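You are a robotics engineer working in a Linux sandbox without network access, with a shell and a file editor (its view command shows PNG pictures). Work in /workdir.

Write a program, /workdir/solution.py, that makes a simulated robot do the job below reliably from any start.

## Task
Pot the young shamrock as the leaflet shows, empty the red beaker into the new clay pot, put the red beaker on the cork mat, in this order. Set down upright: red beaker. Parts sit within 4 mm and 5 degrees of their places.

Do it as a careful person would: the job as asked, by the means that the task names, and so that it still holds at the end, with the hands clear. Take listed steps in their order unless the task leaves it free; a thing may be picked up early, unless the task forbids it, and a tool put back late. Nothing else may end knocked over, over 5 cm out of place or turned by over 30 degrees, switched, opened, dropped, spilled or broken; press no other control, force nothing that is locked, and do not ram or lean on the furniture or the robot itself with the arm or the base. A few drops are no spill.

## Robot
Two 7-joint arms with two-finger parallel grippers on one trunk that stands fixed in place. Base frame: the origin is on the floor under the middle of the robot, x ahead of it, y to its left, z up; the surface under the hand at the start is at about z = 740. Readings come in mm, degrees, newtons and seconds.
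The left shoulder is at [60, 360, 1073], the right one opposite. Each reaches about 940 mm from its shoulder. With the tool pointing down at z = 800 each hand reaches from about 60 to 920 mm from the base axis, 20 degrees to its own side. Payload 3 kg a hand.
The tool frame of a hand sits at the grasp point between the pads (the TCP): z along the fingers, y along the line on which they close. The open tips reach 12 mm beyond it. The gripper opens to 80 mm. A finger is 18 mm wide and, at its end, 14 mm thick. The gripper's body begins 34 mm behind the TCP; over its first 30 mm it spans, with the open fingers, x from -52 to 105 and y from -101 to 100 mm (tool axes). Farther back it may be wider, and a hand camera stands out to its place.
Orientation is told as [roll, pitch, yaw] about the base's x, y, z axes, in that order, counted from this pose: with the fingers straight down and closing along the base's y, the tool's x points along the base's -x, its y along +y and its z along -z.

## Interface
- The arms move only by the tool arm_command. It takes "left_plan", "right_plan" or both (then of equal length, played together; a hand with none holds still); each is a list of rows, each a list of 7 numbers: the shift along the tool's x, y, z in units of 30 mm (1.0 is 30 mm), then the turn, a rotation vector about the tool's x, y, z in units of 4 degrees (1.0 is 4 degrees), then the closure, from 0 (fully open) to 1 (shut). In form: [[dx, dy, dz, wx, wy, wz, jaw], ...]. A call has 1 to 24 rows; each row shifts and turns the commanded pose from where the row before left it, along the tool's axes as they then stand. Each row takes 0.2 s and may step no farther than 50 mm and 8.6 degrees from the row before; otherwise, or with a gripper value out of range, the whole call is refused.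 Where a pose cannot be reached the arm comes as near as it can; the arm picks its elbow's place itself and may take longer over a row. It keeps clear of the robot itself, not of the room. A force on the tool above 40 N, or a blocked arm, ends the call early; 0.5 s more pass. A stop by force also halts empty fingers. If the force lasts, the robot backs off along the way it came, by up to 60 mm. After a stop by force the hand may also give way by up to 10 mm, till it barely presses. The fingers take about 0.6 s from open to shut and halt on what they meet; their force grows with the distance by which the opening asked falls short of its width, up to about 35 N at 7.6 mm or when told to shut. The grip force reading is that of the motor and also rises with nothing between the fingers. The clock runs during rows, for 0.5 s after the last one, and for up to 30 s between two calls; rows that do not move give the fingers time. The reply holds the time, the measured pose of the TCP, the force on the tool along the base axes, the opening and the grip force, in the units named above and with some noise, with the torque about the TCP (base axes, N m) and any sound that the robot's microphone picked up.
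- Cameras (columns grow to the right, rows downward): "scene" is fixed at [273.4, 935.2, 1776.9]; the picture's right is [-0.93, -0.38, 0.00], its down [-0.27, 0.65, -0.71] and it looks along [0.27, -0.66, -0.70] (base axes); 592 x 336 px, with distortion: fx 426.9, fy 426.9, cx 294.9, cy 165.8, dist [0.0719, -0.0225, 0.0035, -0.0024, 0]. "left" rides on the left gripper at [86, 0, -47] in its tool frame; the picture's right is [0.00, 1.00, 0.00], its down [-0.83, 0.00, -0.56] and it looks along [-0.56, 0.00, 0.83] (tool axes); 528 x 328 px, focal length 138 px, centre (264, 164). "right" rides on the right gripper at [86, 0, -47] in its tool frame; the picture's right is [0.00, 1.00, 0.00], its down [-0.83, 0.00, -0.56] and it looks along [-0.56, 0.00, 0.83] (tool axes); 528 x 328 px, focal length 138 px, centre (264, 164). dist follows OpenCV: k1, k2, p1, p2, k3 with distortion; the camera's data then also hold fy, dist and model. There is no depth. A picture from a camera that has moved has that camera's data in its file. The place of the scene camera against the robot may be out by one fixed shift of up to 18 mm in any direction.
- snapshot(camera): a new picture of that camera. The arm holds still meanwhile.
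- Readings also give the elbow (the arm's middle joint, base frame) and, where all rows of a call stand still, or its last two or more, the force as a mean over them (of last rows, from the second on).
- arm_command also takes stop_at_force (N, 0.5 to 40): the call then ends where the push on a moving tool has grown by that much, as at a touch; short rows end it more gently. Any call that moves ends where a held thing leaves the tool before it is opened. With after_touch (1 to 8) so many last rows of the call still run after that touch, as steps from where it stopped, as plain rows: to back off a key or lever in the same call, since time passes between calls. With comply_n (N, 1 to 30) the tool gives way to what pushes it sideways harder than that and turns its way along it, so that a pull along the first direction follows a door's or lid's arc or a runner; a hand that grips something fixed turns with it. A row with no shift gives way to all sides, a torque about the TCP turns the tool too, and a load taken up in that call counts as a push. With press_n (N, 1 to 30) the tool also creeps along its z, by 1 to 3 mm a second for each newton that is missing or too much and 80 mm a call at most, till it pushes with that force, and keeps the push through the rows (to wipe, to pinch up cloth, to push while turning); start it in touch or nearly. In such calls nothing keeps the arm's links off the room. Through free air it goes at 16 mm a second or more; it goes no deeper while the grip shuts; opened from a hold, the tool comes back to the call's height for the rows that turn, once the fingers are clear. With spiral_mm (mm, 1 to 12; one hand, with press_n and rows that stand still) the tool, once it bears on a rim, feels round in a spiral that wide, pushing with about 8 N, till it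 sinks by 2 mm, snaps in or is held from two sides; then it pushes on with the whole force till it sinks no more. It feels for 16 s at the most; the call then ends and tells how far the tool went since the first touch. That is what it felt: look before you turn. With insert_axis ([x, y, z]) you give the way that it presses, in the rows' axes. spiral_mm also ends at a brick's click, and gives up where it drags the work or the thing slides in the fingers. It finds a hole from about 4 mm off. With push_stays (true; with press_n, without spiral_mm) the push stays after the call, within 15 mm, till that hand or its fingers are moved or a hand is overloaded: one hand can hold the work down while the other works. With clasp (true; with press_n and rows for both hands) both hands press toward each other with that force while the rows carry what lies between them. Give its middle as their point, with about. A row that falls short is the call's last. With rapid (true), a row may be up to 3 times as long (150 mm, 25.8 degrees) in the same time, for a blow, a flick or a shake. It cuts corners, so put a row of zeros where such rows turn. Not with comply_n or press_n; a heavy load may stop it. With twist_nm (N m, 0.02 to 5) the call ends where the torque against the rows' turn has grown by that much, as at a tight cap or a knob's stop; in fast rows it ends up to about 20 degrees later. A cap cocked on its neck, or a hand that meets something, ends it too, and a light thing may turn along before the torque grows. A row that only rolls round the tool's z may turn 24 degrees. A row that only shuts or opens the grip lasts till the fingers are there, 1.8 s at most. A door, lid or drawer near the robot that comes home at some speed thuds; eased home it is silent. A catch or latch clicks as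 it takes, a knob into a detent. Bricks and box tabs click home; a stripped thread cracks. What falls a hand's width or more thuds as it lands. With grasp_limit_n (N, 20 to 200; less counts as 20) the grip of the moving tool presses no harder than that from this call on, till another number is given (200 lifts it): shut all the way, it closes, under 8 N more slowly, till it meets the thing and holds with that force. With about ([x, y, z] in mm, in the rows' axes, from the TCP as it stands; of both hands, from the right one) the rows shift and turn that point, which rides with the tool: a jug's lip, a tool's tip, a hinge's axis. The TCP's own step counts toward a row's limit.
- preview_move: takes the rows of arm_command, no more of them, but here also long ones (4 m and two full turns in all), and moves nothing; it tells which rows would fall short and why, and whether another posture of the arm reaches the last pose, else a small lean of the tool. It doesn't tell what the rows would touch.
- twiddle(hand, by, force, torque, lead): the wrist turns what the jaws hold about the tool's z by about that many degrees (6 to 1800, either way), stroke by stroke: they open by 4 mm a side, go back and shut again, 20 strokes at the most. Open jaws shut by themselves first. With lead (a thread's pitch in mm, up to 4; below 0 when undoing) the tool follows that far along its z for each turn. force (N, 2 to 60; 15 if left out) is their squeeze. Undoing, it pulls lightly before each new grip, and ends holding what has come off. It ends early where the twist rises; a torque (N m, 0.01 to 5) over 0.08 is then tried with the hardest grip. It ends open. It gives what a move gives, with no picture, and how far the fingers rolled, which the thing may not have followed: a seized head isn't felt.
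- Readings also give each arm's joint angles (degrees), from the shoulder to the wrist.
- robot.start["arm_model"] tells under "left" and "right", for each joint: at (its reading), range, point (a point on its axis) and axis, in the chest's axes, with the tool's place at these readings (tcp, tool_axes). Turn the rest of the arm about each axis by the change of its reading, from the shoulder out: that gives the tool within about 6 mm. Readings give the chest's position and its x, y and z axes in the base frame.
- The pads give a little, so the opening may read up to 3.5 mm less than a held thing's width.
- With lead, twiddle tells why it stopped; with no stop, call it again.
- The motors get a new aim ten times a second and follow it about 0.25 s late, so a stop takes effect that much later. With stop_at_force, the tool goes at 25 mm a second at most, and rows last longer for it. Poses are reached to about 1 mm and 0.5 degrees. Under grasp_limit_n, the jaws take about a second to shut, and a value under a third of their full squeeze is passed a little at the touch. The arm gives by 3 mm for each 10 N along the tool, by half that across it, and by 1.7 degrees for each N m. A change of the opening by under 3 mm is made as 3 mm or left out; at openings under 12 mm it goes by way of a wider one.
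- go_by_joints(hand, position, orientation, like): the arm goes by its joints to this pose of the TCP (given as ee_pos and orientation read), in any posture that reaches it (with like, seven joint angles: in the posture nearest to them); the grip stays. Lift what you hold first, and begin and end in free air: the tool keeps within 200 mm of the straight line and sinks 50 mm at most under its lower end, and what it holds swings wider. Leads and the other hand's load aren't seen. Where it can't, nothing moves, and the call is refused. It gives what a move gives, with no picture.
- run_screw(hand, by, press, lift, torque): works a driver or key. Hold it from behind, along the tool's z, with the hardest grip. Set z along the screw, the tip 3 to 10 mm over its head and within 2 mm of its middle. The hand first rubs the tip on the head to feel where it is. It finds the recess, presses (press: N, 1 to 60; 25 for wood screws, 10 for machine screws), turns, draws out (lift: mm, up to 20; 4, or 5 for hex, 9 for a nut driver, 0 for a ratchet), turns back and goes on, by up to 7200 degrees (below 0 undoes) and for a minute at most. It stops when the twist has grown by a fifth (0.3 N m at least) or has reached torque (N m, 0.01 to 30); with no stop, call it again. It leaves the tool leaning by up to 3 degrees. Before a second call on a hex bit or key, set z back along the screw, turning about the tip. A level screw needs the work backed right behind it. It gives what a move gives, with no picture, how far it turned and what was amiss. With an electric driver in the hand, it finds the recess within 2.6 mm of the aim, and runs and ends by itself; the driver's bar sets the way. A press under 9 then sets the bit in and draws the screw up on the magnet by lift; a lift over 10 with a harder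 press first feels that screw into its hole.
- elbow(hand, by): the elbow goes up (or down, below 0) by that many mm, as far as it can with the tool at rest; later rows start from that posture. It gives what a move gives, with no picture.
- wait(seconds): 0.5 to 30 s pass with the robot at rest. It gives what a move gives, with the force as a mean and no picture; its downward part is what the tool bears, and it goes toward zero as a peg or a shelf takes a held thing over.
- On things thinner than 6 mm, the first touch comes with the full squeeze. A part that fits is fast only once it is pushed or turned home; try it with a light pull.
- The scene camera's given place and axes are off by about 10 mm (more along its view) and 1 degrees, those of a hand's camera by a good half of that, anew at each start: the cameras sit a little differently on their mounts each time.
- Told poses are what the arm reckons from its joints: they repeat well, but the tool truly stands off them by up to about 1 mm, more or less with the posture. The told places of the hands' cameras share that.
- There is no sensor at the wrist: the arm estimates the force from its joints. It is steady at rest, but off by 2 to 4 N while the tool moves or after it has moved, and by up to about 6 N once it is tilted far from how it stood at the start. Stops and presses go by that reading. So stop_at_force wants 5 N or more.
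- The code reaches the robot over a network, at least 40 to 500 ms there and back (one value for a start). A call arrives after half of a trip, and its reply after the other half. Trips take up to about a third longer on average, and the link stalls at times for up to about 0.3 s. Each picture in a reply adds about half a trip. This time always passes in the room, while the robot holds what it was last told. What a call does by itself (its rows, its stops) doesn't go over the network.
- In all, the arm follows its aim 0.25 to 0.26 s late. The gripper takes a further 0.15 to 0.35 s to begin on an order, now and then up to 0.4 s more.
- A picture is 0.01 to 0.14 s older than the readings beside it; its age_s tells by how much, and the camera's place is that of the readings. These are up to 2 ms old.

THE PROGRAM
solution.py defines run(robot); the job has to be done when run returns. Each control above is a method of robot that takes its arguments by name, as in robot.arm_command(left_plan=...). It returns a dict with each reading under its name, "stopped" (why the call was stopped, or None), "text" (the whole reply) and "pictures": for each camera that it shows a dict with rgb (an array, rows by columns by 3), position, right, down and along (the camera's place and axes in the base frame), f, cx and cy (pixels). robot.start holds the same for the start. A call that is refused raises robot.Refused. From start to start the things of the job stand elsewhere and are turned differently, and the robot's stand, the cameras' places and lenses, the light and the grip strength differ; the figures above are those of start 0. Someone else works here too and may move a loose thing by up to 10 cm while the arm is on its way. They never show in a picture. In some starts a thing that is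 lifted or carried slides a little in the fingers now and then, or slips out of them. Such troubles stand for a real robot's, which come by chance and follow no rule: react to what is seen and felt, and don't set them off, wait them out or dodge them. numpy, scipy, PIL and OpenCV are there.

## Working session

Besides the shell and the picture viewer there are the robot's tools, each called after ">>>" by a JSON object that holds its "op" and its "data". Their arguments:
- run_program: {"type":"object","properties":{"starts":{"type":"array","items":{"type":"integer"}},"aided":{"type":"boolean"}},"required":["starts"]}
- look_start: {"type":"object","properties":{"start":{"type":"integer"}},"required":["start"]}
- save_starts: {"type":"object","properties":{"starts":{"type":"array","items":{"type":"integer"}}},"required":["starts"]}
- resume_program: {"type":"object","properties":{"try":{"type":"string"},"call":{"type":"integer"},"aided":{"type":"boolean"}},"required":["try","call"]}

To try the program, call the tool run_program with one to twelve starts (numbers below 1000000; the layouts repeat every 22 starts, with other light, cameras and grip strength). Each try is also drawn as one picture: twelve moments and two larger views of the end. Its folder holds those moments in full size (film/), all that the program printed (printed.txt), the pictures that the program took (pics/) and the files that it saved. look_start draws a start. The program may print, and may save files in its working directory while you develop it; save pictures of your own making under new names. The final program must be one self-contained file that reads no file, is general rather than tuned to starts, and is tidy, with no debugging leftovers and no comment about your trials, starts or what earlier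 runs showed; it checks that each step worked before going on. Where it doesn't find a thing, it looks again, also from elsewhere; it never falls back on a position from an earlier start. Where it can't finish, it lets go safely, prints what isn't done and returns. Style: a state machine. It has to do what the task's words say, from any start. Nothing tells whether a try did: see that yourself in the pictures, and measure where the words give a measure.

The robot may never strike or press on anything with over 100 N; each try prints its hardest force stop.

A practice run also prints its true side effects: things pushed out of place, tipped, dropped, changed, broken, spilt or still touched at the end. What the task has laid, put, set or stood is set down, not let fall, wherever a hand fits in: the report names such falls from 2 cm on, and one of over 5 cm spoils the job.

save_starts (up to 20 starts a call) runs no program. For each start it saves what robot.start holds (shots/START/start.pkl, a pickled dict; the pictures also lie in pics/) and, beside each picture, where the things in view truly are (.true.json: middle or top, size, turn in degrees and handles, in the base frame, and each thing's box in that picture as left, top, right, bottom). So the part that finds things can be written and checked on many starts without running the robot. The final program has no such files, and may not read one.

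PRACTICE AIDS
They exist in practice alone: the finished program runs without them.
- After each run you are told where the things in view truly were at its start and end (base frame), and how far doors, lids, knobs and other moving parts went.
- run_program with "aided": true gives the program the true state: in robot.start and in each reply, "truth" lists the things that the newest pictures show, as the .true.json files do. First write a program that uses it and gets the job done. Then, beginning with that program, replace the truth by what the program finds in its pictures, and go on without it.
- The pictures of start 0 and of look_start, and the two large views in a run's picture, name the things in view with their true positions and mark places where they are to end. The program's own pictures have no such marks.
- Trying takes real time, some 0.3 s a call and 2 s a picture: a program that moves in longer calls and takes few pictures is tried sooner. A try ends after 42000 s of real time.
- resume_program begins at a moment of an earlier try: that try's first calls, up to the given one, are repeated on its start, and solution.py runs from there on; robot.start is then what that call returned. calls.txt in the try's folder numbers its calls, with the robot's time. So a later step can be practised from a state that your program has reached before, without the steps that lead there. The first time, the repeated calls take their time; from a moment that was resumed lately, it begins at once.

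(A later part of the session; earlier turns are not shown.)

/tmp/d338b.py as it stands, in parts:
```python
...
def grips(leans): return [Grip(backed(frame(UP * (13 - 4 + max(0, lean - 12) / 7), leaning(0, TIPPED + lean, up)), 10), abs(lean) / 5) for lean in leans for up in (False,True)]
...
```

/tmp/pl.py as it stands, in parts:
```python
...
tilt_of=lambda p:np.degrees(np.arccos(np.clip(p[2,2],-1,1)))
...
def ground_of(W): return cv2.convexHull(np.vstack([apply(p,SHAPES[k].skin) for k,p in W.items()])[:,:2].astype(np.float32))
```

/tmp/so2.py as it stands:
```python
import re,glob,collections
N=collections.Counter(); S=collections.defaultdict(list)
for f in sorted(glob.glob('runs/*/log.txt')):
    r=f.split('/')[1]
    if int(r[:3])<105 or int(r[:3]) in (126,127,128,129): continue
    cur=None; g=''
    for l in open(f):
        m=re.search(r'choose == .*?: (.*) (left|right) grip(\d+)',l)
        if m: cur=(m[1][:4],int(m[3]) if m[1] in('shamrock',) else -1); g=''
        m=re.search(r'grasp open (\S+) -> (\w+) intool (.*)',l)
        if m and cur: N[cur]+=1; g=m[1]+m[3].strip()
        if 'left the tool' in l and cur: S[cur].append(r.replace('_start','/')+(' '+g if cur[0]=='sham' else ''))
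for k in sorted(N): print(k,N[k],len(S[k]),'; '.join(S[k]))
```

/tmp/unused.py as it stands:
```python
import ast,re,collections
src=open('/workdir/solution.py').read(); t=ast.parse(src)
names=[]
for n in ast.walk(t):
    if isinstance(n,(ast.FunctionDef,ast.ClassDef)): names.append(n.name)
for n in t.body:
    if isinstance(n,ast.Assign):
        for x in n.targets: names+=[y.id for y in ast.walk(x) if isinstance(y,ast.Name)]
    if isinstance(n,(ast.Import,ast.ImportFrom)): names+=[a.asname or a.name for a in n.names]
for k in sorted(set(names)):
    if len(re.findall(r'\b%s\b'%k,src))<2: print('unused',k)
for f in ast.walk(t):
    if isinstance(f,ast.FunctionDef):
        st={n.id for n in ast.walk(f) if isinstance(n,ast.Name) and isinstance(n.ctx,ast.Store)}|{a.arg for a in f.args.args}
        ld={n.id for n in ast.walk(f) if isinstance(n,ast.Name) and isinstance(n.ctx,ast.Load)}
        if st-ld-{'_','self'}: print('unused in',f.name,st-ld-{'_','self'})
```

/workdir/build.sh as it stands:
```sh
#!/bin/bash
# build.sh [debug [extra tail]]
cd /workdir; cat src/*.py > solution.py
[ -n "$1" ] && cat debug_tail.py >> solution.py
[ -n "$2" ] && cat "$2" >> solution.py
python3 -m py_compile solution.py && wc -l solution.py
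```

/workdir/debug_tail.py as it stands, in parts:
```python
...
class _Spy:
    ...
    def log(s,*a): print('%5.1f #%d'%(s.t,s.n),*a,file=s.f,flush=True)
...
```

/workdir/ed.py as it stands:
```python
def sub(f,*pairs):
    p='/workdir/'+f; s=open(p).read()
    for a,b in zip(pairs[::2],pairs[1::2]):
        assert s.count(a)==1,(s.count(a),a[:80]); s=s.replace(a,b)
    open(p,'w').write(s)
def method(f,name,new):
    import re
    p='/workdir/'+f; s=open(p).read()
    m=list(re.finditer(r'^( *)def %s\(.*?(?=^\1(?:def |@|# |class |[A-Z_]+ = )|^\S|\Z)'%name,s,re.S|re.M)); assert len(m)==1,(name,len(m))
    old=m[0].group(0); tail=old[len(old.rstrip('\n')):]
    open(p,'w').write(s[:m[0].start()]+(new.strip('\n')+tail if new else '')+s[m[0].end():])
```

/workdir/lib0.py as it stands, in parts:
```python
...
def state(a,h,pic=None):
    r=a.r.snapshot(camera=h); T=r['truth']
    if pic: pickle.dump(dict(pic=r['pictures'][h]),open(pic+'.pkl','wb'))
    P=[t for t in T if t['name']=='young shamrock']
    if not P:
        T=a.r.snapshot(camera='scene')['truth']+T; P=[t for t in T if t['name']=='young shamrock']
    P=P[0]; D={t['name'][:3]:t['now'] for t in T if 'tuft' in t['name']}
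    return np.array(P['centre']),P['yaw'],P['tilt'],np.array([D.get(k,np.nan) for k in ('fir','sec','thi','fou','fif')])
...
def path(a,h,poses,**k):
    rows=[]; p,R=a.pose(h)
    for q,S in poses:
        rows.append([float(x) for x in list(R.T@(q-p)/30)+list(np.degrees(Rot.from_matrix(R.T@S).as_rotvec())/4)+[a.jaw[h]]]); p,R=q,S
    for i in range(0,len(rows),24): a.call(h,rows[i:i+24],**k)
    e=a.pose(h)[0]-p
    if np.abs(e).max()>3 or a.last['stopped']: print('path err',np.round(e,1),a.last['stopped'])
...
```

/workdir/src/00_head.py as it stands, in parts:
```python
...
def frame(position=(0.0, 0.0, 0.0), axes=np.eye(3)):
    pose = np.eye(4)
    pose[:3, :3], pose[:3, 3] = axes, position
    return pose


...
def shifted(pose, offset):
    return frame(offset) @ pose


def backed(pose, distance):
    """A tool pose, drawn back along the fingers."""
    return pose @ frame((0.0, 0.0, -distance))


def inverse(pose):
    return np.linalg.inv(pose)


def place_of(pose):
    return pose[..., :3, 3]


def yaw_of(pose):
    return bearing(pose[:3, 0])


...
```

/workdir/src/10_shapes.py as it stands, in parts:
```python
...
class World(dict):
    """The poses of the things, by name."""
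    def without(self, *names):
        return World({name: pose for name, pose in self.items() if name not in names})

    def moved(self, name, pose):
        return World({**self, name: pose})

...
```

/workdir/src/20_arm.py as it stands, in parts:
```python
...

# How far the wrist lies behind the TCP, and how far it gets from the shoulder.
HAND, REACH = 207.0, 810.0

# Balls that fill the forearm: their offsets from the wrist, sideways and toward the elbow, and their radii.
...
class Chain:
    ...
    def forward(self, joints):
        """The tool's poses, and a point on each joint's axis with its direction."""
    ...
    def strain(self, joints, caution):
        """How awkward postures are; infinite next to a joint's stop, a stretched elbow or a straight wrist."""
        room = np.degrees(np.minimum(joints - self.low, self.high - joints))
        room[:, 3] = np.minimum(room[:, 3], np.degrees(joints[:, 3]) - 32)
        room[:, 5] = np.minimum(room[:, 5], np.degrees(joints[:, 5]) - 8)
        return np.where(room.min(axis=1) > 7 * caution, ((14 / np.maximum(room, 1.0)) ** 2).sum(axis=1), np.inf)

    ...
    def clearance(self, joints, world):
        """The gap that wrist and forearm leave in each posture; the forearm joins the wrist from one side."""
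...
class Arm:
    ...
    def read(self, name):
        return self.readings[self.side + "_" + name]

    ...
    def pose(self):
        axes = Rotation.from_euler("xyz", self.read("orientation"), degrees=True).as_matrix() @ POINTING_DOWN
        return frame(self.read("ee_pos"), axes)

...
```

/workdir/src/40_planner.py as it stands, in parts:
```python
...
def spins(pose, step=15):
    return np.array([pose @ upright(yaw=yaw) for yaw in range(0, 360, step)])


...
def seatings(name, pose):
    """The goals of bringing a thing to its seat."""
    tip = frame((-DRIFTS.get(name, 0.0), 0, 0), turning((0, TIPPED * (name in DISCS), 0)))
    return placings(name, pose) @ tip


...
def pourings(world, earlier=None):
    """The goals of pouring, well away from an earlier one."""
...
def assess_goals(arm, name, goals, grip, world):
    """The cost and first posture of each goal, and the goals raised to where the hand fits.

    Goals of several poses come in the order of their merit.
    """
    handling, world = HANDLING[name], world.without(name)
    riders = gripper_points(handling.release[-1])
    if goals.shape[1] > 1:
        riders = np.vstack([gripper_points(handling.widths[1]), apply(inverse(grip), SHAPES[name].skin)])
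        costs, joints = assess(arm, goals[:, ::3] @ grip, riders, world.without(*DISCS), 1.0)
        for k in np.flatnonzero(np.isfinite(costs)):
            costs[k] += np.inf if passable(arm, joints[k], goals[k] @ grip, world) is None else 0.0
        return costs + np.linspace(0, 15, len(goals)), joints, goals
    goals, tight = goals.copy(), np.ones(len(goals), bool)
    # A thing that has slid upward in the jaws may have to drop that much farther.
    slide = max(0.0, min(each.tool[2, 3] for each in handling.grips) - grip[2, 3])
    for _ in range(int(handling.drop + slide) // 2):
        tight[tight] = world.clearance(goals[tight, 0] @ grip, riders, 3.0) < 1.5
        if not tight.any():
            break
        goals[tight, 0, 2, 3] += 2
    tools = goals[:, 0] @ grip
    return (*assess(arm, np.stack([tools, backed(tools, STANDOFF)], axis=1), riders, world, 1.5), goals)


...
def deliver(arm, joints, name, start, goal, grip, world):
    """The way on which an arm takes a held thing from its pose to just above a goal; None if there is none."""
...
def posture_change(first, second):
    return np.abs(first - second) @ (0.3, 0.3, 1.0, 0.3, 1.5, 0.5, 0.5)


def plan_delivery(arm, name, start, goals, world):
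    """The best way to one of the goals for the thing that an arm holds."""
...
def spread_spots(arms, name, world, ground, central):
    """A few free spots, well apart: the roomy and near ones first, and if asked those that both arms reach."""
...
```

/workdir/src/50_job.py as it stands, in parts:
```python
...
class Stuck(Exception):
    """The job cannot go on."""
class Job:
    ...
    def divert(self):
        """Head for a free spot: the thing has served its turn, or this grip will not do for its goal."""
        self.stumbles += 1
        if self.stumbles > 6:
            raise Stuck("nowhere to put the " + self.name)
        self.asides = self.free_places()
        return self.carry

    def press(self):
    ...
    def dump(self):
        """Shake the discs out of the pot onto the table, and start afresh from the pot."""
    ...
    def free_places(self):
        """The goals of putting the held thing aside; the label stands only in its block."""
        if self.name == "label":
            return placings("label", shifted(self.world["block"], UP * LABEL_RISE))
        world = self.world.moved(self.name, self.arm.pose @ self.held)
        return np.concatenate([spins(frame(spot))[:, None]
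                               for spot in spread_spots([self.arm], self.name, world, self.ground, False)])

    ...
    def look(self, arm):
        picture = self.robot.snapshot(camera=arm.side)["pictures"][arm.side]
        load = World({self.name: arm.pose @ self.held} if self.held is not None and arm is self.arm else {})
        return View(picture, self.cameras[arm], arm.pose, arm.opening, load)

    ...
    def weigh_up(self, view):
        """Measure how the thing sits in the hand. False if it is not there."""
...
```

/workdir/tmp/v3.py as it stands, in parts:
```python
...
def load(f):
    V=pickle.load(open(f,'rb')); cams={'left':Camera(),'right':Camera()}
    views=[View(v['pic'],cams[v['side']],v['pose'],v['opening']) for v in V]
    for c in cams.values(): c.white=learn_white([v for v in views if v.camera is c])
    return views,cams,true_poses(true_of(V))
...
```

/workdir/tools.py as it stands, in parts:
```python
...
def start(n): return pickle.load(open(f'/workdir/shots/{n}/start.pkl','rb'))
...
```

```bash
cd /workdir && grep -n -i "pour\|soil\|beaker\|END" runs/136_start1024/log.txt | cut -c1-220 | tail -20; ls runs/135_start1024/pics | tail -8; cat runs/135_start1024/printed.txt
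cat > solution.py <<'E'
import pickle
def run(robot):
    d = {k: v for k, v in robot.start.items() if k != "pictures"}
    d.update({k: v for k, v in robot.wait(seconds=0.5).items() if k != "pictures"})
    pickle.dump(d, open("state.pkl", "wb"))
    print({k: v for k, v in d.items() if "right" in k})
E
```

```text
110:380.7 #192 choose == soil: beaker right grip0 cost5  (6s cpu)
111:390.6 #194 confirm v58 beaker True s0.99/155 e(-0.2,-0.4,-0.1) 
112:392.9 #196 confirm v59 beaker True s0.99/171 e(-0.1,-0.5,-0.1) 
113:395.1 #198 confirm v60 beaker True s1.00/194 e(-0.2,-0.3,-0.1) 
114:397.3 #200 confirm v61 beaker True s1.00/222 e(0.1,-0.2,-0.1) 
115:399.5 #202 confirm v62 beaker True s0.98/250 e(-0.3,-0.3,-0.1) 
116:401.7 #204 confirm v63 beaker True s0.94/250 e(-0.3,0.1,-0.2) 
117:403.7 #206 confirm v64 beaker True s0.88/250 e(-0.2,-0.1,-0.2) 
118:405.8 #208 confirm v65 beaker True s0.88/191 e(0.2,-0.3,-0.2) 
122:431.1 #215 POUR (270, -60, 65) az -94 plant-rel 270 e(-0.2,0.5,-0.8) e(0.1,0.3,-0.5) TRUEMISS (0.5,-0.2) z784 tilt0
127:467.9 #227 POURED TRUEMISS (1.3,0.3) z784 tilt0 TRUEMISS (0.8,1.2) z771 tilt0 TRUEMISS (-0.9,0.1) z752 tilt0
129:478.4 #230 POUR (60, 60, 48) az 57 plant-rel 61 e(-0.2,0.5,-0.8) e(0.2,-0.1,-0.2) TRUEMISS (1.3,0.3) z784 tilt0
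138:544.9 #251 POURED TRUEMISS (1.9,-0.5) z784 tilt0 TRUEMISS (0.8,1.2) z771 tilt0 TRUEMISS (-0.9,0.1) z752 tilt0
144:573.6 #267 examine v82 beaker True s0.82/96 e(0.7,0.3,-1.1) 
145:573.6 #267 SEEN beaker 0.5  TRUEMISS (0.0,0.0) z746 tilt0 yaw 57
148:603.6 #282 END todo [] [] sauc (-1.5,0.9) z746 tilt0 pot (-0.9,0.1) z752 tilt0 drai (1.3,0.3) z759 tilt0 coir (0.8,1.2) z771 tilt0 sham (1.9,-0.5) z784 tilt0 labe (0.9,-0.2) z747 tilt0 beak (0.0,0.0) z746 tilt0
286_right.json
286_right.png
288_right.json
288_right.png
291_right.json
291_right.png
296_right.json
296_right.png
Stopped: nowhere to put the beaker
soil: not done
beaker: not done
```

>>> {"op": "resume_program", "data": {"try": "135_start1024", "call": 258}}

```text
start 1024: the program ran to its end; ended at 518 s after 1 calls; force stops 0; side effects: rp beaker is still touched; picture: runs/137_start1024/film.png
truly, at the start (base frame, mm): wooden pot stand middle [731.0, 28.0, 750.0], turned 70.0 degrees; yellow name label middle [681.0, -157.0, 769.0], turned -85.0 degrees; glazed saucer middle [685.0, 309.0, 753.0], turned -176.0 degrees; new clay pot middle [851.0, 290.0, 783.0], turned 89.0 degrees; drainage disc middle [594.0, 445.0, 746.0], turned -104.0 degrees; coir disc middle [731.0, 514.0, 747.0], turned -168.0 degrees; young shamrock middle [795.0, -197.0, 763.0], turned -58.0 degrees; red beaker middle [770.0, -322.0, 810.0], turned 75.0 degrees; cork mat top [619.0, -321.0, 745.0], turned 61.0 degrees; fourth young leaf tuft middle [768.0, -194.0, 836.0], turned to 0.0 degrees (shut -45.0, open 60.0); third young leaf tuft middle [788.0, -172.0, 838.0], turned to 0.0 degrees (shut -45.0, open 60.0); fifth young leaf tuft middle [784.0, -222.0, 834.0], turned to 0.0 degrees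 (shut -45.0, open 60.0); second young leaf tuft middle [818.0, -182.0, 834.0], turned to 0.0 degrees (shut -45.0, open 60.0); first young leaf tuft middle [817.0, -216.0, 830.0], turned to 0.0 degrees (shut -45.0, open 60.0); little label block middle [681.0, -157.0, 750.0], turned -85.0 degrees; cork mat middle [619.0, -321.0, 743.0], turned 61.0 degrees
truly, at the end (base frame, mm): wooden pot stand middle [687.0, 28.0, 750.0], turned 57.0 degrees; yellow name label middle [761.0, -19.0, 769.0], turned 57.0 degrees; glazed saucer middle [675.0, 36.0, 759.0], turned 151.0 degrees; new clay pot middle [673.0, 37.0, 795.0], turned 38.0 degrees; drainage disc middle [672.0, 37.0, 765.0], turned -143.0 degrees; coir disc middle [672.0, 37.0, 777.0], turned 116.0 degrees; young shamrock middle [673.0, 37.0, 807.0], turned -3.0 degrees; red beaker middle [564.0, -37.0, 938.0], turned 87.0 degrees; cork mat top [619.0, -321.0, 745.0], turned 61.0 degrees; fourth young leaf tuft middle [656.0, 17.0, 880.0], turned to -0.7 degrees (shut -45.0, open 60.0); third young leaf tuft middle [648.0, 46.0, 882.0], turned to 0.6 degrees (shut -45.0, open 60.0); fifth young leaf tuft middle [687.0, 14.0, 878.0], turned to 0.0 degrees (shut -45.0, open 60.0); second young leaf tuft middle [674.0, 64.0, 878.0], turned to -0.7 degrees (shut -45.0, open 60.0); first young leaf tuft middle [701.0, 44.0, 874.0], turned to -0.0 degrees (shut -45.0, open 60.0); little label block middle [681.0, -157.0, 750.0], turned -85.0 degrees; cork mat middle [619.0, -321.0, 743.0], turned 61.0 degrees
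truly, parts that move: fourth young leaf tuft turns from -45 (shut) to 60 (open) degrees: 0 at the start, -12.5 to 0 on the way, -0.7 at the end; third young leaf tuft turns from -45 (shut) to 60 (open) degrees: 0 at the start, -0.1 to 0.8 on the way, 0.6 at the end; fifth young leaf tuft turns from -45 (shut) to 60 (open) degrees: 0 at the start, 0 to 0 on the way, 0 at the end; second young leaf tuft turns from -45 (shut) to 60 (open) degrees: 0 at the start, -21.7 to 0 on the way, -0.7 at the end; first young leaf tuft turns from -45 (shut) to 60 (open) degrees: 0 at the start, 0 to 0 on the way, -0 at the end
{'right_ee_pos': [561.0, -34.8, 923.0], 'right_orientation': [-76.8, 89.7, 67.8], 'right_contact_force': [-1.0, -2.6, -0.9], 'right_wrist_torque': [0.14, 0.0, 0.18], 'right_opening': 52.5, 'right_grasp_force': 35.9, 'right_joint angles': [52.4, 34.1, 0.8, 115.5, -91.5, 89.6, -30.1], 'right_elbow': [209.0, -165.0, 1288.1], 'right_mean force': [-1.0, -2.55, -0.99]}
```

```bash
cd /workdir && ./build.sh && ls runs/137_start1024 && cat > /tmp/r1024.py <<'E'
exec(open('/tmp/pl.py').read())
import pickle
rd=dict(start(12)); st=pickle.load(open('/workdir/runs/137_start1024/state.pkl','rb'))
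for k,v in st.items():
    if k.startswith(('right_','left_','chest')): rd[k]=v
arm=Arm(None,'right',rd); arm.closure=1.0
print(np.degrees(arm.chain.low).round(),np.degrees(arm.chain.high).round())
d0=pickle.load(open('/workdir/runs/136_start1024/v011.pkl','rb')); ground=ground_of(World(d0['world']))
d=pickle.load(open('/workdir/runs/136_start1024/v067.pkl','rb')); W=World(d['world'])
for k,p in W.items(): print(k,place_of(p).round(1),round(yaw_of(p)))
held=inverse(HANDLING['beaker'].grips[0].tool); s=arm.pose@held
print('start',place_of(s),yaw_of(s),tilt_of(s))
print('fk',place_of(arm.chain.forward(arm.joints[None])[0][0]))
print('clear',arm.chain.clearance(arm.joints[None],W.without('beaker')),'strain',arm.chain.strain(arm.joints[None],.3))
for k in W: print(k,arm.chain.clearance(arm.joints[None],World({k:W[k]})).round(1),end='; ')
W2=W.moved('beaker',s)
spots=list(spread_spots([arm],'beaker',W2,ground,False)); print(np.round(spots))
goals=np.concatenate([spins(frame(sp))[:,None] for sp in spots])
grip=inverse(s)@arm.pose
for G in (goals,pourings(W)):
    costs,joints,G=assess_goals(arm,'beaker',G,grip,W)
    print('finite',np.isfinite(costs).sum())
    costs+=posture_change(joints,arm.joints)+np.linalg.norm(place_of(G[:,0]-s),axis=1)/100
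    for k in np.argsort(costs)[:24]:
        if np.isfinite(costs[k]): print(k,round(costs[k],1),place_of(G[k,0]).round(),round(yaw_of(G[k,0])),np.degrees(joints[k]).round(),bool(deliver(arm,arm.joints,'beaker',s,G[k],grip,W)))
E
python3 /tmp/r1024.py
```

```text
1824 solution.py
calls.txt
film
film.png
pics
printed.txt
solution.py
state.pkl
[-164.  -99. -164.    6. -164.  -33. -209.] [164.  99. 164. 174. 164. 179. 119.]
saucer [672.2  37.5 746. ] 0
pot [672.8  36.5 751.5] 72
beaker [ 770.2 -322.3  740. ] -45
stand [687.5  28.9 740. ] 57
mat [ 619.3 -321.1  740. ] 61
shamrock [673.6  38.1 784. ] -4
block [ 682.  -157.2  740. ] -85
label [761. -18. 747.] 57
leaflet [943.7  92.7 740. ] -81
coir disc [672.  38. 771.] 87
drainage disc [674.3  38.6 759. ] 177
start [563.26666557 -35.9730782  853.00050325] -35.40237424615905 0.5210494923299033
fk [561.04799828 -34.87926495 922.8128936 ]
clear [25.] strain [0.20244335]
saucer [25.]; pot [25.]; beaker [25.]; stand [25.]; mat [25.]; shamrock [25.]; block [25.]; label [25.]; leaflet [25.]; coir disc [25.]; drainage disc [25.]; [[ 580. -100.  740.]
 [ 580. -160.  740.]
 [ 760. -260.  740.]
 [ 780. -320.  740.]
 [ 800. -220.  740.]
 [ 820. -280.  740.]
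 [ 800. -160.  740.]
 [ 580.  180.  740.]]
finite 54
45 3.0 [ 580. -160.  740.] -45 [ 43.  46.   0. 116. -92.  89. -18.] True
22 3.4 [ 580. -100.  740.] -30 [  46.   45.    0.  118. -103.   86.  -17.] True
46 3.6 [ 580. -160.  740.] -30 [  45.   42.   -4.  125. -107.   83.  -12.] True
23 3.7 [ 580. -100.  740.] -15 [  48.   41.   -4.  126. -119.   81.  -10.] True
47 4.3 [ 580. -160.  740.] -15 [  42.   39.   -4.  133. -126.   83.   -6.] True
44 4.4 [ 580. -160.  740.] -60 [ 46.  51.  -4. 105. -76.  93. -24.] True
191 4.5 [580. 180. 740.] -15 [  61.   65.    0.   77. -101.   81.  -37.] True
0 4.5 [ 580. -100.  740.] 0 [  44.   39.   -4.  132. -139.   81.   -4.] True
168 4.9 [580. 180. 740.] 0 [  63.   59.   -6.   89. -114.   70.  -27.] True
190 4.9 [580. 180. 740.] -30 [ 62.  75.   0.  58. -88.  92. -47.] True
24 5.4 [ 580. -160.  740.] 0 [  45.   38.  -11.  138. -143.   81.    3.] True
169 5.6 [580. 180. 740.] 15 [  61.   55.   -8.   96. -133.   64.  -16.] True
94 6.9 [ 780. -320.  740.] -30 [  19.   52.   -7.  102. -131.   68.  -16.] True
71 7.0 [ 760. -260.  740.] -15 [  18.   48.   -3.  109. -146.   69.  -10.] True
7 7.8 [ 580. -100.  740.] 105 [  2.  52.   4. 103.  79.  92.  26.] True
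6 8.1 [ 580. -100.  740.] 90 [  2.  47.   4. 114.  93.  85.  19.] True
143 8.1 [ 820. -280.  740.] -15 [  12.   54.   -0.   96. -150.   63.  -14.] True
32 8.3 [ 580. -160.  740.] 120 [ -2.  58.   3.  90.  62. 104.  29.] True
31 8.3 [ 580. -160.  740.] 105 [ -4.  52.   3. 103.  73.  94.  25.] True
95 8.4 [ 780. -320.  740.] -15 [  21.   50.  -13.  107. -149.   64.   -3.] True
33 8.5 [ 580. -160.  740.] 135 [  0.  66.   2.  73.  53. 115.  32.] True
30 8.5 [ 580. -160.  740.] 90 [ -1.  47.  -0. 114.  89.  90.  19.] True
5 8.6 [ 580. -100.  740.] 75 [  4.  43.   4. 123. 111.  81.  13.] True
8 8.6 [ 580. -100.  740.] 120 [  3.  59.   3.  89.  67. 101.  31.] True
finite 53
15 2.7 [562. -35. 862.] -36 [ 53.  33.   0. 115. -90.  89. -32.] True
7 3.1 [551. -14. 862.] -46 [ 58.  39.  -3. 105. -79.  96. -36.] True
5 4.1 [551. -14. 862.] -57 [ 58.  44.  -2.  95. -71. 103. -38.] True
63 5.7 [576. -53. 862.] -26 [  49.   29.   -0.  123. -103.   83.  -27.] True
91 6.7 [544.   8. 862.] -56 [ 59.  46.  -2.  92. -70. 104. -40.] True
119 6.8 [571. -48. 862.] -25 [  50.   28.   -0.  124. -103.   83.  -27.] True
89 7.1 [544.   8. 862.] -67 [ 58.  53.  -2.  80. -64. 113. -42.] True
117 7.1 [571. -48. 862.] -41 [ 52.  34.   0. 113. -88.  91. -33.] True
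131 8.1 [588. -64. 862.] -15 [  47.   25.   -3.  129. -117.   76.  -22.] True
235 10.4 [558. -29. 862.] -35 [ 54.  33.   0. 116. -91.  89. -31.] True
150 10.7 [646. 167. 862.] -13 [  54.   52.    0.   82. -106.   74.  -44.] True
233 11.0 [558. -29. 862.] -51 [ 57.  40.  -2. 103. -76.  98. -36.] True
207 12.3 [607. -78. 862.] -5 [  41.   23.   -2.  132. -133.   72.  -17.] True
291 13.1 [548.  -8. 862.] -45 [ 59.  39.  -3. 105. -79.  95. -36.] True
265 13.2 [603. -75. 862.] -24 [  45.   28.   -0.  124. -109.   80.  -26.] True
275 13.4 [543.  14. 862.] -55 [ 60.  46.  -2.  92. -71. 104. -40.] True
289 13.5 [548.  -8. 862.] -61 [ 58.  47.  -2.  90. -68. 107. -40.] True
267 13.5 [603. -75. 862.] -3 [  41.   22.   -2.  134. -136.   71.  -16.] True
273 13.8 [543.  14. 862.] -71 [ 58.  56.  -2.  74. -62. 117. -44.] True
115 15.6 [764. -60. 862.] 64 [  9.  43.   5.  97. 120.  64.  32.] True
377 15.7 [584. -61. 862.] -34 [ 49.  31.   0. 119. -96.  86. -30.] True
371 15.9 [547.  -4. 862.] -43 [ 59.  38.  -3. 107. -81.  94. -35.] True
246 15.9 [623. 160. 862.] -3 [  57.   45.   -5.   94. -114.   66.  -35.] True
287 16.0 [623. -86. 862.] 7 [  41.   22.   -8.  134. -151.   66.   -9.] True
```

```bash
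cd /workdir && cat > /tmp/r1024b.py <<'E'
exec(open('/tmp/r1024.py').read().split("for k,p in W.items(): print")[0])
for slide in (-20,-10,0,5,10,12,15,20,25,30,40):
    held=inverse(HANDLING['beaker'].grips[0].tool)@frame(UP*slide); s=arm.pose@held
    W2=W.moved('beaker',s)
    goals=np.concatenate([spins(frame(sp))[:,None] for sp in spread_spots([arm],'beaker',W2,ground,False)])
    a=plan_delivery(arm,'beaker',s,goals,W); b=plan_delivery(arm,'beaker',s,seatings('beaker',shifted(W['mat'],UP*6)),W)
    print(slide,a and place_of(a.goal[0]).round(),b and place_of(b.goal[0]).round())
E
python3 /tmp/r1024b.py; grep -n "def fit_brim" -A32 src/30_eyes.py; grep -n "def gripper_points" -A22 src/*.py | cut -c1-150; grep -n "def clearance" -B22 -A22 src/10_shapes.py
```

```text
[-164.  -99. -164.    6. -164.  -33. -209.] [164.  99. 164. 174. 164. 179. 119.]
-20 [ 580. -160.  740.] [ 619. -321.  746.]
-10 [ 580. -160.  740.] [ 619. -321.  746.]
0 [ 580. -160.  740.] [ 619. -321.  746.]
5 [ 580. -160.  740.] [ 619. -321.  746.]
10 [ 580. -100.  740.] [ 619. -321.  746.]
12 [ 580. -100.  740.] [ 619. -321.  746.]
15 None [ 619. -321.  746.]
20 None [ 619. -321.  750.]
25 None [ 619. -321.  754.]
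30 None [ 619. -321.  760.]
40 None [ 619. -321.  770.]
363:def fit_brim(view):
364-    """The held beaker's pose from how far up its far wall the red reaches: the lens is too near to see more."""
365-    pose, heights = view.load["beaker"], np.arange(115.0, 165.0, 0.25)
366-    away = bearing(view.tool[:3, 2] @ pose[:3, :3])
367-    wall = np.array([28.5 * heading(away + aside) for aside in range(-50, 51, 5)])[:, None] + heights[:, None] * UP
368-    red = view.sample(view.likeness("beaker"), view.project(apply(pose, wall)))
369-    # Glare and soil only ever make the wall seem lower, and a tipped beaker only slides toward its mouth.
370-    height = np.percentile(heights[np.cumsum(red - 0.5, axis=1).argmax(axis=1)], 75)
371-    slide = np.clip(height - BRIM, -9.0 * (pose[2, 2] > 0.5), 9.0)
372-    return Fit(pose @ frame(UP * slide * (abs(slide) > 1.5)), np.mean(red[:, :20] > 0.5), len(wall))
373-
374-
375-def surroundings(pose, span):
376-    return [(centre - span, centre + span) for centre in place_of(pose)[:2]]
377-
378-
379-def fit_leaves(view, world):
380-    """How much green there is where the shamrock's leaves are thought to be."""
381-    pose = world["shamrock"]
382-    heart = view.shown(apply(pose, np.vstack([ring(30, 90, 30), ring(20, 105, 30)])), world.without("shamrock"))
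383-    green = cv2.dilate(view.likeness("leaves"), np.ones((5, 5)))
384-    return Fit(pose, view.sample(green, heart).sum() / max(len(heart), 1), len(heart))
385-
386-
387-def measure(name, view, world, freedom=NUDGED, about=None):
388-    """The pose of a thing near the place where it is thought to be."""
389-    if name == "drainage disc" and name not in view.load:
390-        holes = view.shown(apply(world[name], ring(18, SHAPES[name].height, FEW + 4)), world.without(name))
391-        return fit_holes([view], [(-30, 30)] * 2, world[name])._replace(count=len(holes))
392-    # The camera's own height is a little uncertain, so a thing may seem to float; its size tells how far it is.
393-    floating, best = np.maximum(freedom, (0, 0, 3, 0, 0, 0)), None
394-    for reaches in [NEAR] if freedom is NUDGED else [NEAR, FAR, WIDE]:
395-        if not best or best.support < 0.8:
src/10_shapes.py:100:def gripper_points(opening):
src/10_shapes.py-101-    return np.vstack([PALM_POINTS] + [lattice(box, 9) for box in fingers(opening)])
src/10_shapes.py-102-
src/10_shapes.py-103-
src/10_shapes.py-104-class World(dict):
src/10_shapes.py-105-    """The poses of the things, by name."""
src/10_shapes.py-106-
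src/10_shapes.py-107-    def without(self, *names):
src/10_shapes.py-108-        return World({name: pose for name, pose in self.items() if name not in names})
src/10_shapes.py-109-
src/10_shapes.py-110-    def moved(self, name, pose):
src/10_shapes.py-111-        return World({**self, name: pose})
src/10_shapes.py-112-
src/10_shapes.py-113-    def distance(self, points, limit=60.0, table=True):
src/10_shapes.py-114-        """How far the points are from the nearest thing or the table, up to a limit."""
src/10_shapes.py-115-        flat = points.reshape(-1, 3)
src/10_shapes.py-116-        nearest = np.minimum(flat[:, 2] - TABLE, limit) if table else np.full(len(flat), limit)
src/10_shapes.py-117-        for name, pose in self.items():
src/10_shapes.py-118-            shape = SHAPES[name]
src/10_shapes.py-119-            offset, span = flat - place_of(pose), shape.radius + limit + shape.height * np.hypot(*pose[:2, 2])
src/10_shapes.py-120-            near = (offset[:, 0] ** 2 + offset[:, 1] ** 2 < span ** 2) & (offset[:, 2] < shape.height + span)
src/10_shapes.py-121-            nearest[near] = np.minimum(nearest[near], shape.distance(offset[near] @ pose[:3, :3]))
src/10_shapes.py-122-        return nearest.reshape(points.shape[:-1])
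102-
103-
104-class World(dict):
105-    """The poses of the things, by name."""
106-
107-    def without(self, *names):
108-        return World({name: pose for name, pose in self.items() if name not in names})
109-
110-    def moved(self, name, pose):
111-        return World({**self, name: pose})
112-
113-    def distance(self, points, limit=60.0, table=True):
114-        """How far the points are from the nearest thing or the table, up to a limit."""
115-        flat = points.reshape(-1, 3)
116-        nearest = np.minimum(flat[:, 2] - TABLE, limit) if table else np.full(len(flat), limit)
117-        for name, pose in self.items():
118-            shape = SHAPES[name]
119-            offset, span = flat - place_of(pose), shape.radius + limit + shape.height * np.hypot(*pose[:2, 2])
120-            near = (offset[:, 0] ** 2 + offset[:, 1] ** 2 < span ** 2) & (offset[:, 2] < shape.height + span)
121-            nearest[near] = np.minimum(nearest[near], shape.distance(offset[near] @ pose[:3, :3]))
122-        return nearest.reshape(points.shape[:-1])
123-
124:    def clearance(self, poses, points, limit=25.0, table=True):
125-        """For each pose, the gap that is left round the points that ride with it."""
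126-        return np.concatenate([self.distance(apply(poses[k:k + 200], points), limit, table).min(axis=1)
127-                               for k in range(0, len(poses), 200)])
128-
129-    def settled(self, name, pose):
130-        """Where a thing comes to stand if it sinks straight down from a pose."""
131-        heights = np.append(np.arange(pose[2, 3] + 3, TABLE, -0.5), TABLE)
132-        sunk = np.array([upright(*place_of(pose)[:2], z, yaw_of(pose)) for z in heights])
133-        foot = SHAPES[name].skin[SHAPES[name].skin[:, 2] < 1] / 2
134-        blocked = self.without(name).clearance(sunk, foot, table=False) < 0
135-        return sunk[np.append(blocked[1:], True).argmax()]
136-
137-
```

```bash
cd /workdir && python3 - <<'E'
import sys; sys.path.insert(0,'/workdir')
from ed import *
sub('src/40_planner.py',
"""        tight[tight] = world.clearance(goals[tight, 0] @ grip, riders, 3.0) < 1.5
""",
"""        tools = goals[tight, 0] @ grip
        tight[tight] = (world.clearance(tools, riders, 3.0) < 1.5) | (backed(tools, HAND)[:, 2, 3] < TABLE + WRIST)
""")
sub('src/20_arm.py',
"""# How far the wrist lies behind the TCP, and how far it gets from the shoulder.
HAND, REACH = 207.0, 810.0
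""",
"""# How far the wrist lies behind the TCP, how far it gets from the shoulder, and how much room it needs below.
HAND, REACH, WRIST = 207.0, 810.0, 62.0
""")
sub('src/50_job.py',
"""        self.stumbles += 1
        if self.stumbles > 6:
            raise Stuck("nowhere to put the " + self.name)
        self.asides = self.free_places()
        return self.carry
""",
"""        self.stumbles += 1
        self.asides = self.free_places()
        return self.carry if self.stumbles <= 6 else self.recover
""")
E
grep -n "WRIST" src/*.py; python3 /tmp/r1024b.py; python3 /tmp/so2.py 2>&1 | tail -20
```

```text
src/20_arm.py:4:HAND, REACH, WRIST = 207.0, 810.0, 62.0
src/40_planner.py:201:        tight[tight] = (world.clearance(tools, riders, 3.0) < 1.5) | (backed(tools, HAND)[:, 2, 3] < TABLE + WRIST)
[-164.  -99. -164.    6. -164.  -33. -209.] [164.  99. 164. 174. 164. 179. 119.]
-20 [ 580. -160.  740.] [ 619. -321.  746.]
-10 [ 580. -160.  740.] [ 619. -321.  746.]
0 [ 580. -160.  740.] [ 619. -321.  746.]
5 [ 580. -160.  740.] [ 619. -321.  746.]
10 [ 580. -100.  742.] [ 619. -321.  746.]
12 [ 580. -100.  744.] [ 619. -321.  746.]
15 [ 580. -100.  746.] [ 619. -321.  746.]
20 [ 580. -100.  752.] [ 619. -321.  752.]
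25 [ 580. -100.  756.] [ 619. -321.  756.]
30 [ 580. -100.  762.] [ 619. -321.  762.]
40 [ 580. -100.  772.] [ 619. -321.  772.]
('beak', -1) 148 0 
('coir', -1) 97 7 106/2; 109/313; 112/322; 125/350; 133/334; 134/1013; 134/338
('drai', -1) 101 11 112/313; 112/322; 120/334; 132/1004; 132/1013; 133/1013; 133/1013; 133/1013; 134/327; 134/350; 134/374
('labe', -1) 143 0 
('pot', -1) 90 3 109/319; 109/319; 125/345
('sauc', -1) 77 1 132/1014
('sham', 0) 52 2 112/317 34.7[ 1.6 -3.5  2.5]; 133/350 32.0[-1.4  1.5 -0.3]
('sham', 1) 5 0 
('sham', 2) 47 2 134/327 35.3[14.8  4.4 19.5]; 134/382 
('sham', 6) 7 2 134/338 34.3[-0.8  2.8  2.4]; 134/404 37.7[ 5.1 -1.2  2.2]
('stan', -1) 33 2 106/6; 113/328
```

```bash
cd /workdir && python3 mkresume.py 136_start1024 67 soil > tmp/t1024.py && cat >> tmp/t1024.py <<'E'
_K=Job.__init__
def _init2(self,robot):
    _K(self,robot)
    self.todo=['soil','beaker']; self.name='beaker'; self.arm.closure=1.0
    g=HANDLING['beaker'].grips[0].tool
    self.transfer=Transfer(0,self.arm,'beaker',self.world['beaker'],g,self.arm.joints,None)
    self.held=inverse(g)@frame(UP*9)
    self.pours=[pourings(self.world)[POURS.index((270,-60,65))]]
    def go():
        self.weigh_up(self.look(self.arm)); robot.log('HELD',place_of(self.held-inverse(g)).round(1)); return self.carry
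    self.survey=go
Job.__init__=_init2
E
./build.sh debug tmp/t1024.py
```

```text
1970 solution.py
```

>>> {"op": "resume_program", "data": {"try": "135_start1024", "call": 258, "aided": true}}

```text
start 1024: the program ran to its end; ended at 742 s after 95 calls; force stops 0; side effects: none; picture: runs/138_start1024/film.png
truly, at the start (base frame, mm): wooden pot stand middle [731.0, 28.0, 750.0], turned 70.0 degrees; yellow name label middle [681.0, -157.0, 769.0], turned -85.0 degrees; glazed saucer middle [685.0, 309.0, 753.0], turned -176.0 degrees; new clay pot middle [851.0, 290.0, 783.0], turned 89.0 degrees; drainage disc middle [594.0, 445.0, 746.0], turned -104.0 degrees; coir disc middle [731.0, 514.0, 747.0], turned -168.0 degrees; young shamrock middle [795.0, -197.0, 763.0], turned -58.0 degrees; red beaker middle [770.0, -322.0, 810.0], turned 75.0 degrees; cork mat top [619.0, -321.0, 745.0], turned 61.0 degrees; fourth young leaf tuft middle [768.0, -194.0, 836.0], turned to 0.0 degrees (shut -45.0, open 60.0); third young leaf tuft middle [788.0, -172.0, 838.0], turned to 0.0 degrees (shut -45.0, open 60.0); fifth young leaf tuft middle [784.0, -222.0, 834.0], turned to 0.0 degrees (shut -45.0, open 60.0); second young leaf tuft middle [818.0, -182.0, 834.0], turned to 0.0 degrees (shut -45.0, open 60.0); first young leaf tuft middle [817.0, -216.0, 830.0], turned to 0.0 degrees (shut -45.0, open 60.0); little label block middle [681.0, -157.0, 750.0], turned -85.0 degrees; cork mat middle [619.0, -321.0, 743.0], turned 61.0 degrees
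truly, at the end (base frame, mm): wooden pot stand middle [687.0, 28.0, 750.0], turned 57.0 degrees; yellow name label middle [761.0, -19.0, 769.0], turned 57.0 degrees; glazed saucer middle [675.0, 36.0, 759.0], turned 151.0 degrees; new clay pot middle [673.0, 37.0, 795.0], turned 38.0 degrees; coir disc middle [672.0, 37.0, 777.0], turned 116.0 degrees; young shamrock middle [673.0, 37.0, 807.0], turned -3.0 degrees; red beaker middle [616.0, -322.0, 816.0], turned 37.0 degrees; cork mat top [619.0, -321.0, 745.0], turned 61.0 degrees
truly, parts that move: fourth young leaf tuft turns from -45 (shut) to 60 (open) degrees: 0 at the start, -0.7 to 0 on the way, -0.7 at the end; third young leaf tuft turns from -45 (shut) to 60 (open) degrees: 0 at the start, 0 to 0.6 on the way, 0.5 at the end; fifth young leaf tuft turns from -45 (shut) to 60 (open) degrees: 0 at the start, 0 to 0 on the way, 0 at the end; second young leaf tuft turns from -45 (shut) to 60 (open) degrees: 0 at the start, -0.7 to 0 on the way, -0.7 at the end; first young leaf tuft turns from -45 (shut) to 60 (open) degrees: 0 at the start, 0 to 0 on the way, -0 at the end
```

```bash
cd /workdir && ./build.sh && cut -c1-200 runs/138_start1024/log.txt | grep -v "confirm.*True"; cat runs/138_start1024/printed.txt; sed -n 1,30p tmp/t1024.py | cut -c1-80 >/dev/null
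```

```text
1823 solution.py
516.3 #1    MOVED saucer [672.0, 36.0, 759.0] [3. 0. 0.] yaw 0.0 tilt 0 snapshot tcp [-111.  -70.  164.] -> [-672.  -36. -759.]
516.3 #1 weigh_up v1 True o52.5 priore(-1.6,1.3,-6.2 t1/0) s1.00/21 e(-1.6,1.3,-0.6 t1/0) 
516.3 #1 HELD [14.6 -0.  -0.1]
516.3 #1 survey sauce(-2.8,1.5,0.1) pote(-0.2,-0.5,-0.8) beake(206.2,-285.3,-128.2) stane(0.5,0.9,0.1 y0) mate(0.3,-0.1,-0.5 y0) shame(0.6,1.1,0.0 y-1) bloce(1.0,-0.2,0.5) labee(0.0,1.0,-0.3 y0) coire
516.3 #1 carry -> divert 
518.9 #3 weigh_up v2 True o52.5 priore(-1.0,0.6,-0.5 t0/1) s1.00/21 e(-1.0,0.6,-0.5 t0/1) 
532.9 #11 REL beak g0 o52.5 t1 0.9 -0.5 -0.9 > -0.5 -0.9 -5.9
532.9 #11 set_down -> check goal z746 TRUEMISS (175.3,141.7) z740 tilt0 
541.5 #16 examine v3 beaker True s0.96/96 e(0.7,-0.2,-0.1) 
541.5 #16 choose == soil: beaker left grip0 cost6  (12s cpu)
582.8 #38 weigh_up v12 True o53.6 priore(-0.1,-1.3,0.0) s1.00/21 e(-0.1,-1.3,0.0) 
582.8 #38 grasp open 53.6 -> carry intool [-0.1 -0.7  1.3] 
595.1 #40 weigh_up v13 True o53.6 priore(0.6,-0.7,-0.4) s1.00/21 e(0.6,-0.7,1.7) 
606.2 #42 weigh_up v14 True o53.6 priore(0.7,-1.1,2.1) s0.88/21 e(0.7,-1.1,2.1) 
616.7 #43 POUR (120, 90, 65) az 115 plant-rel 118 e(-0.2,-0.5,-0.8) e(0.5,-0.7,1.9) TRUEMISS (-0.1,0.6) z784 tilt0
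625.5 #46 weigh_up v15 True o53.4 priore(1.3,-1.3,-0.7 t100/100) s0.71/21 e(1.3,-1.3,-0.7 t100/100) 
631.3 #48 weigh_up v16 True o53.4 priore(1.0,-1.5,-0.9 t115/115) s0.68/21 e(1.0,-1.5,-0.9 t115/115) 
637.2 #50 weigh_up v17 True o53.6 priore(-0.4,-1.9,-0.9 t118/117) s0.45/21 e(-0.4,-1.9,-0.9 t118/117) 
643.0 #52 weigh_up v18 True o53.4 priore(1.3,-1.1,-1.1 t120/120) s0.63/21 e(1.3,-1.1,-1.1 t120/120) 
648.8 #54 weigh_up v19 True o53.4 priore(-0.7,-1.8,-0.6 t123/122) s0.56/21 e(-0.7,-1.8,-0.6 t123/122) 
654.6 #56 weigh_up v20 True o53.4 priore(1.4,-0.3,-1.3 t125/125) s0.67/21 e(1.4,-0.3,-1.3 t125/125) 
660.4 #58 weigh_up v21 True o53.0 priore(-1.0,0.5,-0.1 t127/127) s0.76/21 e(-1.0,0.5,-0.1 t127/127) 
683.7 #64 weigh_up v22 True o52.9 priore(0.4,-1.4,-4.7) s1.00/21 e(0.5,-1.4,1.7) 
683.7 #64 POURED TRUEMISS (-0.1,0.6) z784 tilt0 TRUEMISS (-0.6,1.5) z771 tilt0 TRUEMISS (-0.1,0.6) z752 tilt0
691.2 #67 weigh_up v23 True o52.9 priore(-1.1,-0.2,1.1) s1.00/21 e(-1.1,-0.2,1.1) 
695.3 #69    STOP arm_command stopped in row 7 (left hand): the force on the tool changed by as much as was asked; the c
696.6 #70    MOVED beaker [621.0, -321.0, 816.0] [-9. -9.  0.] yaw 7.0 tilt 0 arm_command tcp [-4.  1. -7.] -> [-4.  1. -7.]
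697.8 #71    MOVED beaker [612.0, -330.0, 816.0] [4. 8. 0.] yaw 1.0 tilt 0 arm_command tcp [ 5. 10. -7.] -> [ 5. 10. -7.]
703.8 #75 REL beak g0 o52.9 t0 1.4 -0.9 1.1 > -2.5 2.3 1.1
703.8 #75 set_down -> check goal z745 TRUEMISS (-2.3,2.1) z746 tilt0 
713.2 #80 examine v24 beaker True s0.84/86 e(-0.4,-0.5,-1.1) 
713.2 #80 SEEN beaker 3.3  TRUEMISS (-2.3,2.1) z746 tilt0 yaw 57
716.1 #82 examine v25 shamrock True 0.96 e(-0.5,0.3,0.0 y-0) 
742.3 #95 END todo [] [] sauc (0.2,-1.6) z746 tilt0 pot (-0.1,0.6) z752 tilt0 drai (1.3,0.3) z759 tilt0 coir (-0.6,1.5) z771 tilt0 sham (-0.1,0.6) z784 tilt0 labe (0.9,-0.2) z747 tilt0 beak (-2.3,2.1)
```

View /workdir/runs/138_start1024/film.png

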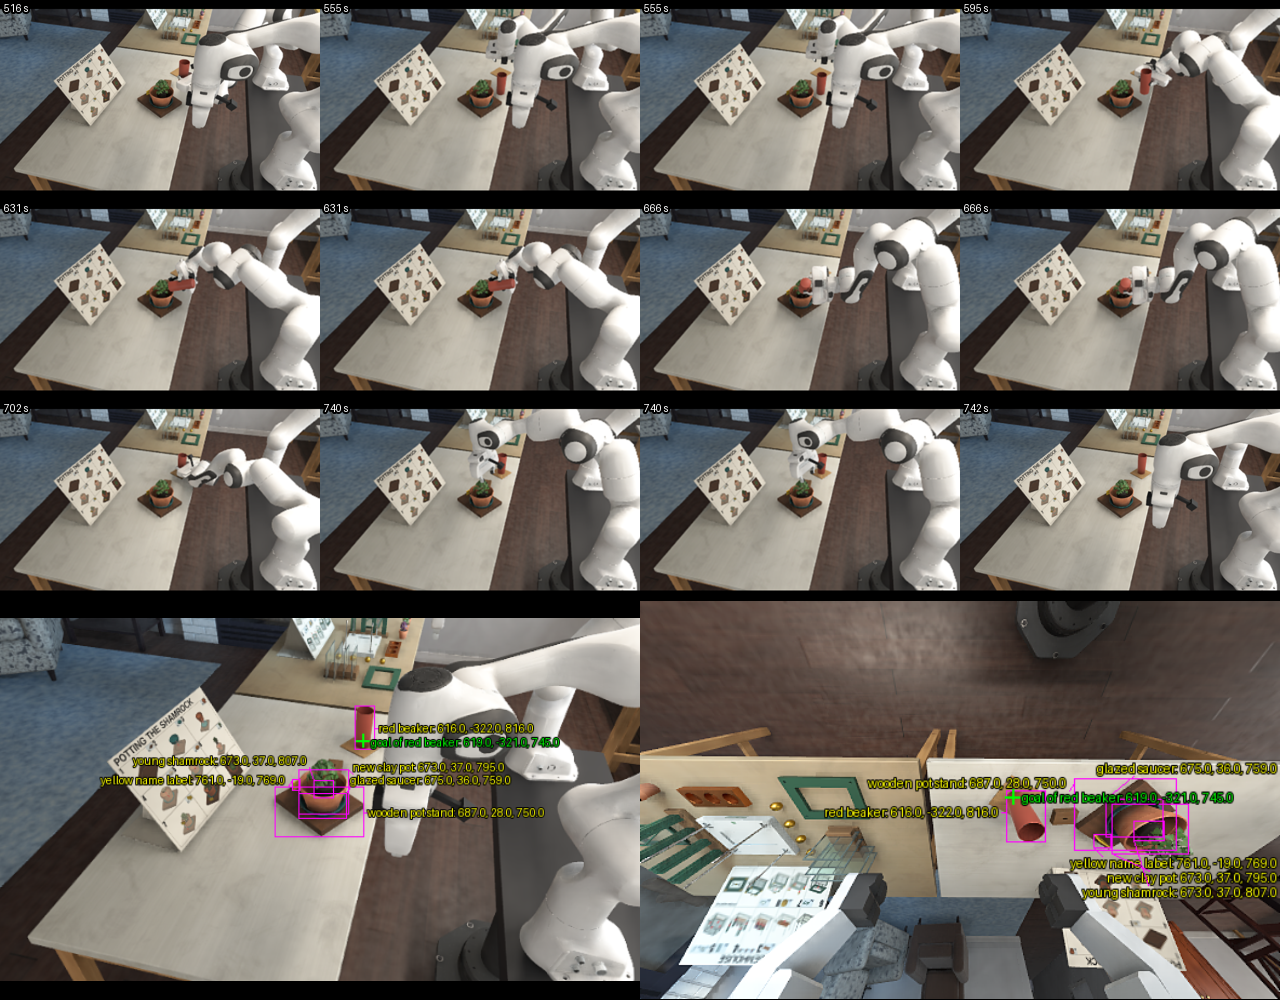

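```bash
cd /workdir && ./build.sh && python3 /tmp/unused.py; awk 'length>120' solution.py | wc -l; grep -n "truth\|pickle\|open(" solution.py; python3 -c "import solution" && mkdir -p tmp/bak139 && cp src/*.py solution.py tmp/bak139/; tail -4 solution.py
```

```text
1823 solution.py
unused in search {'score'}
0


def run(robot):
    Job(robot).run()
```

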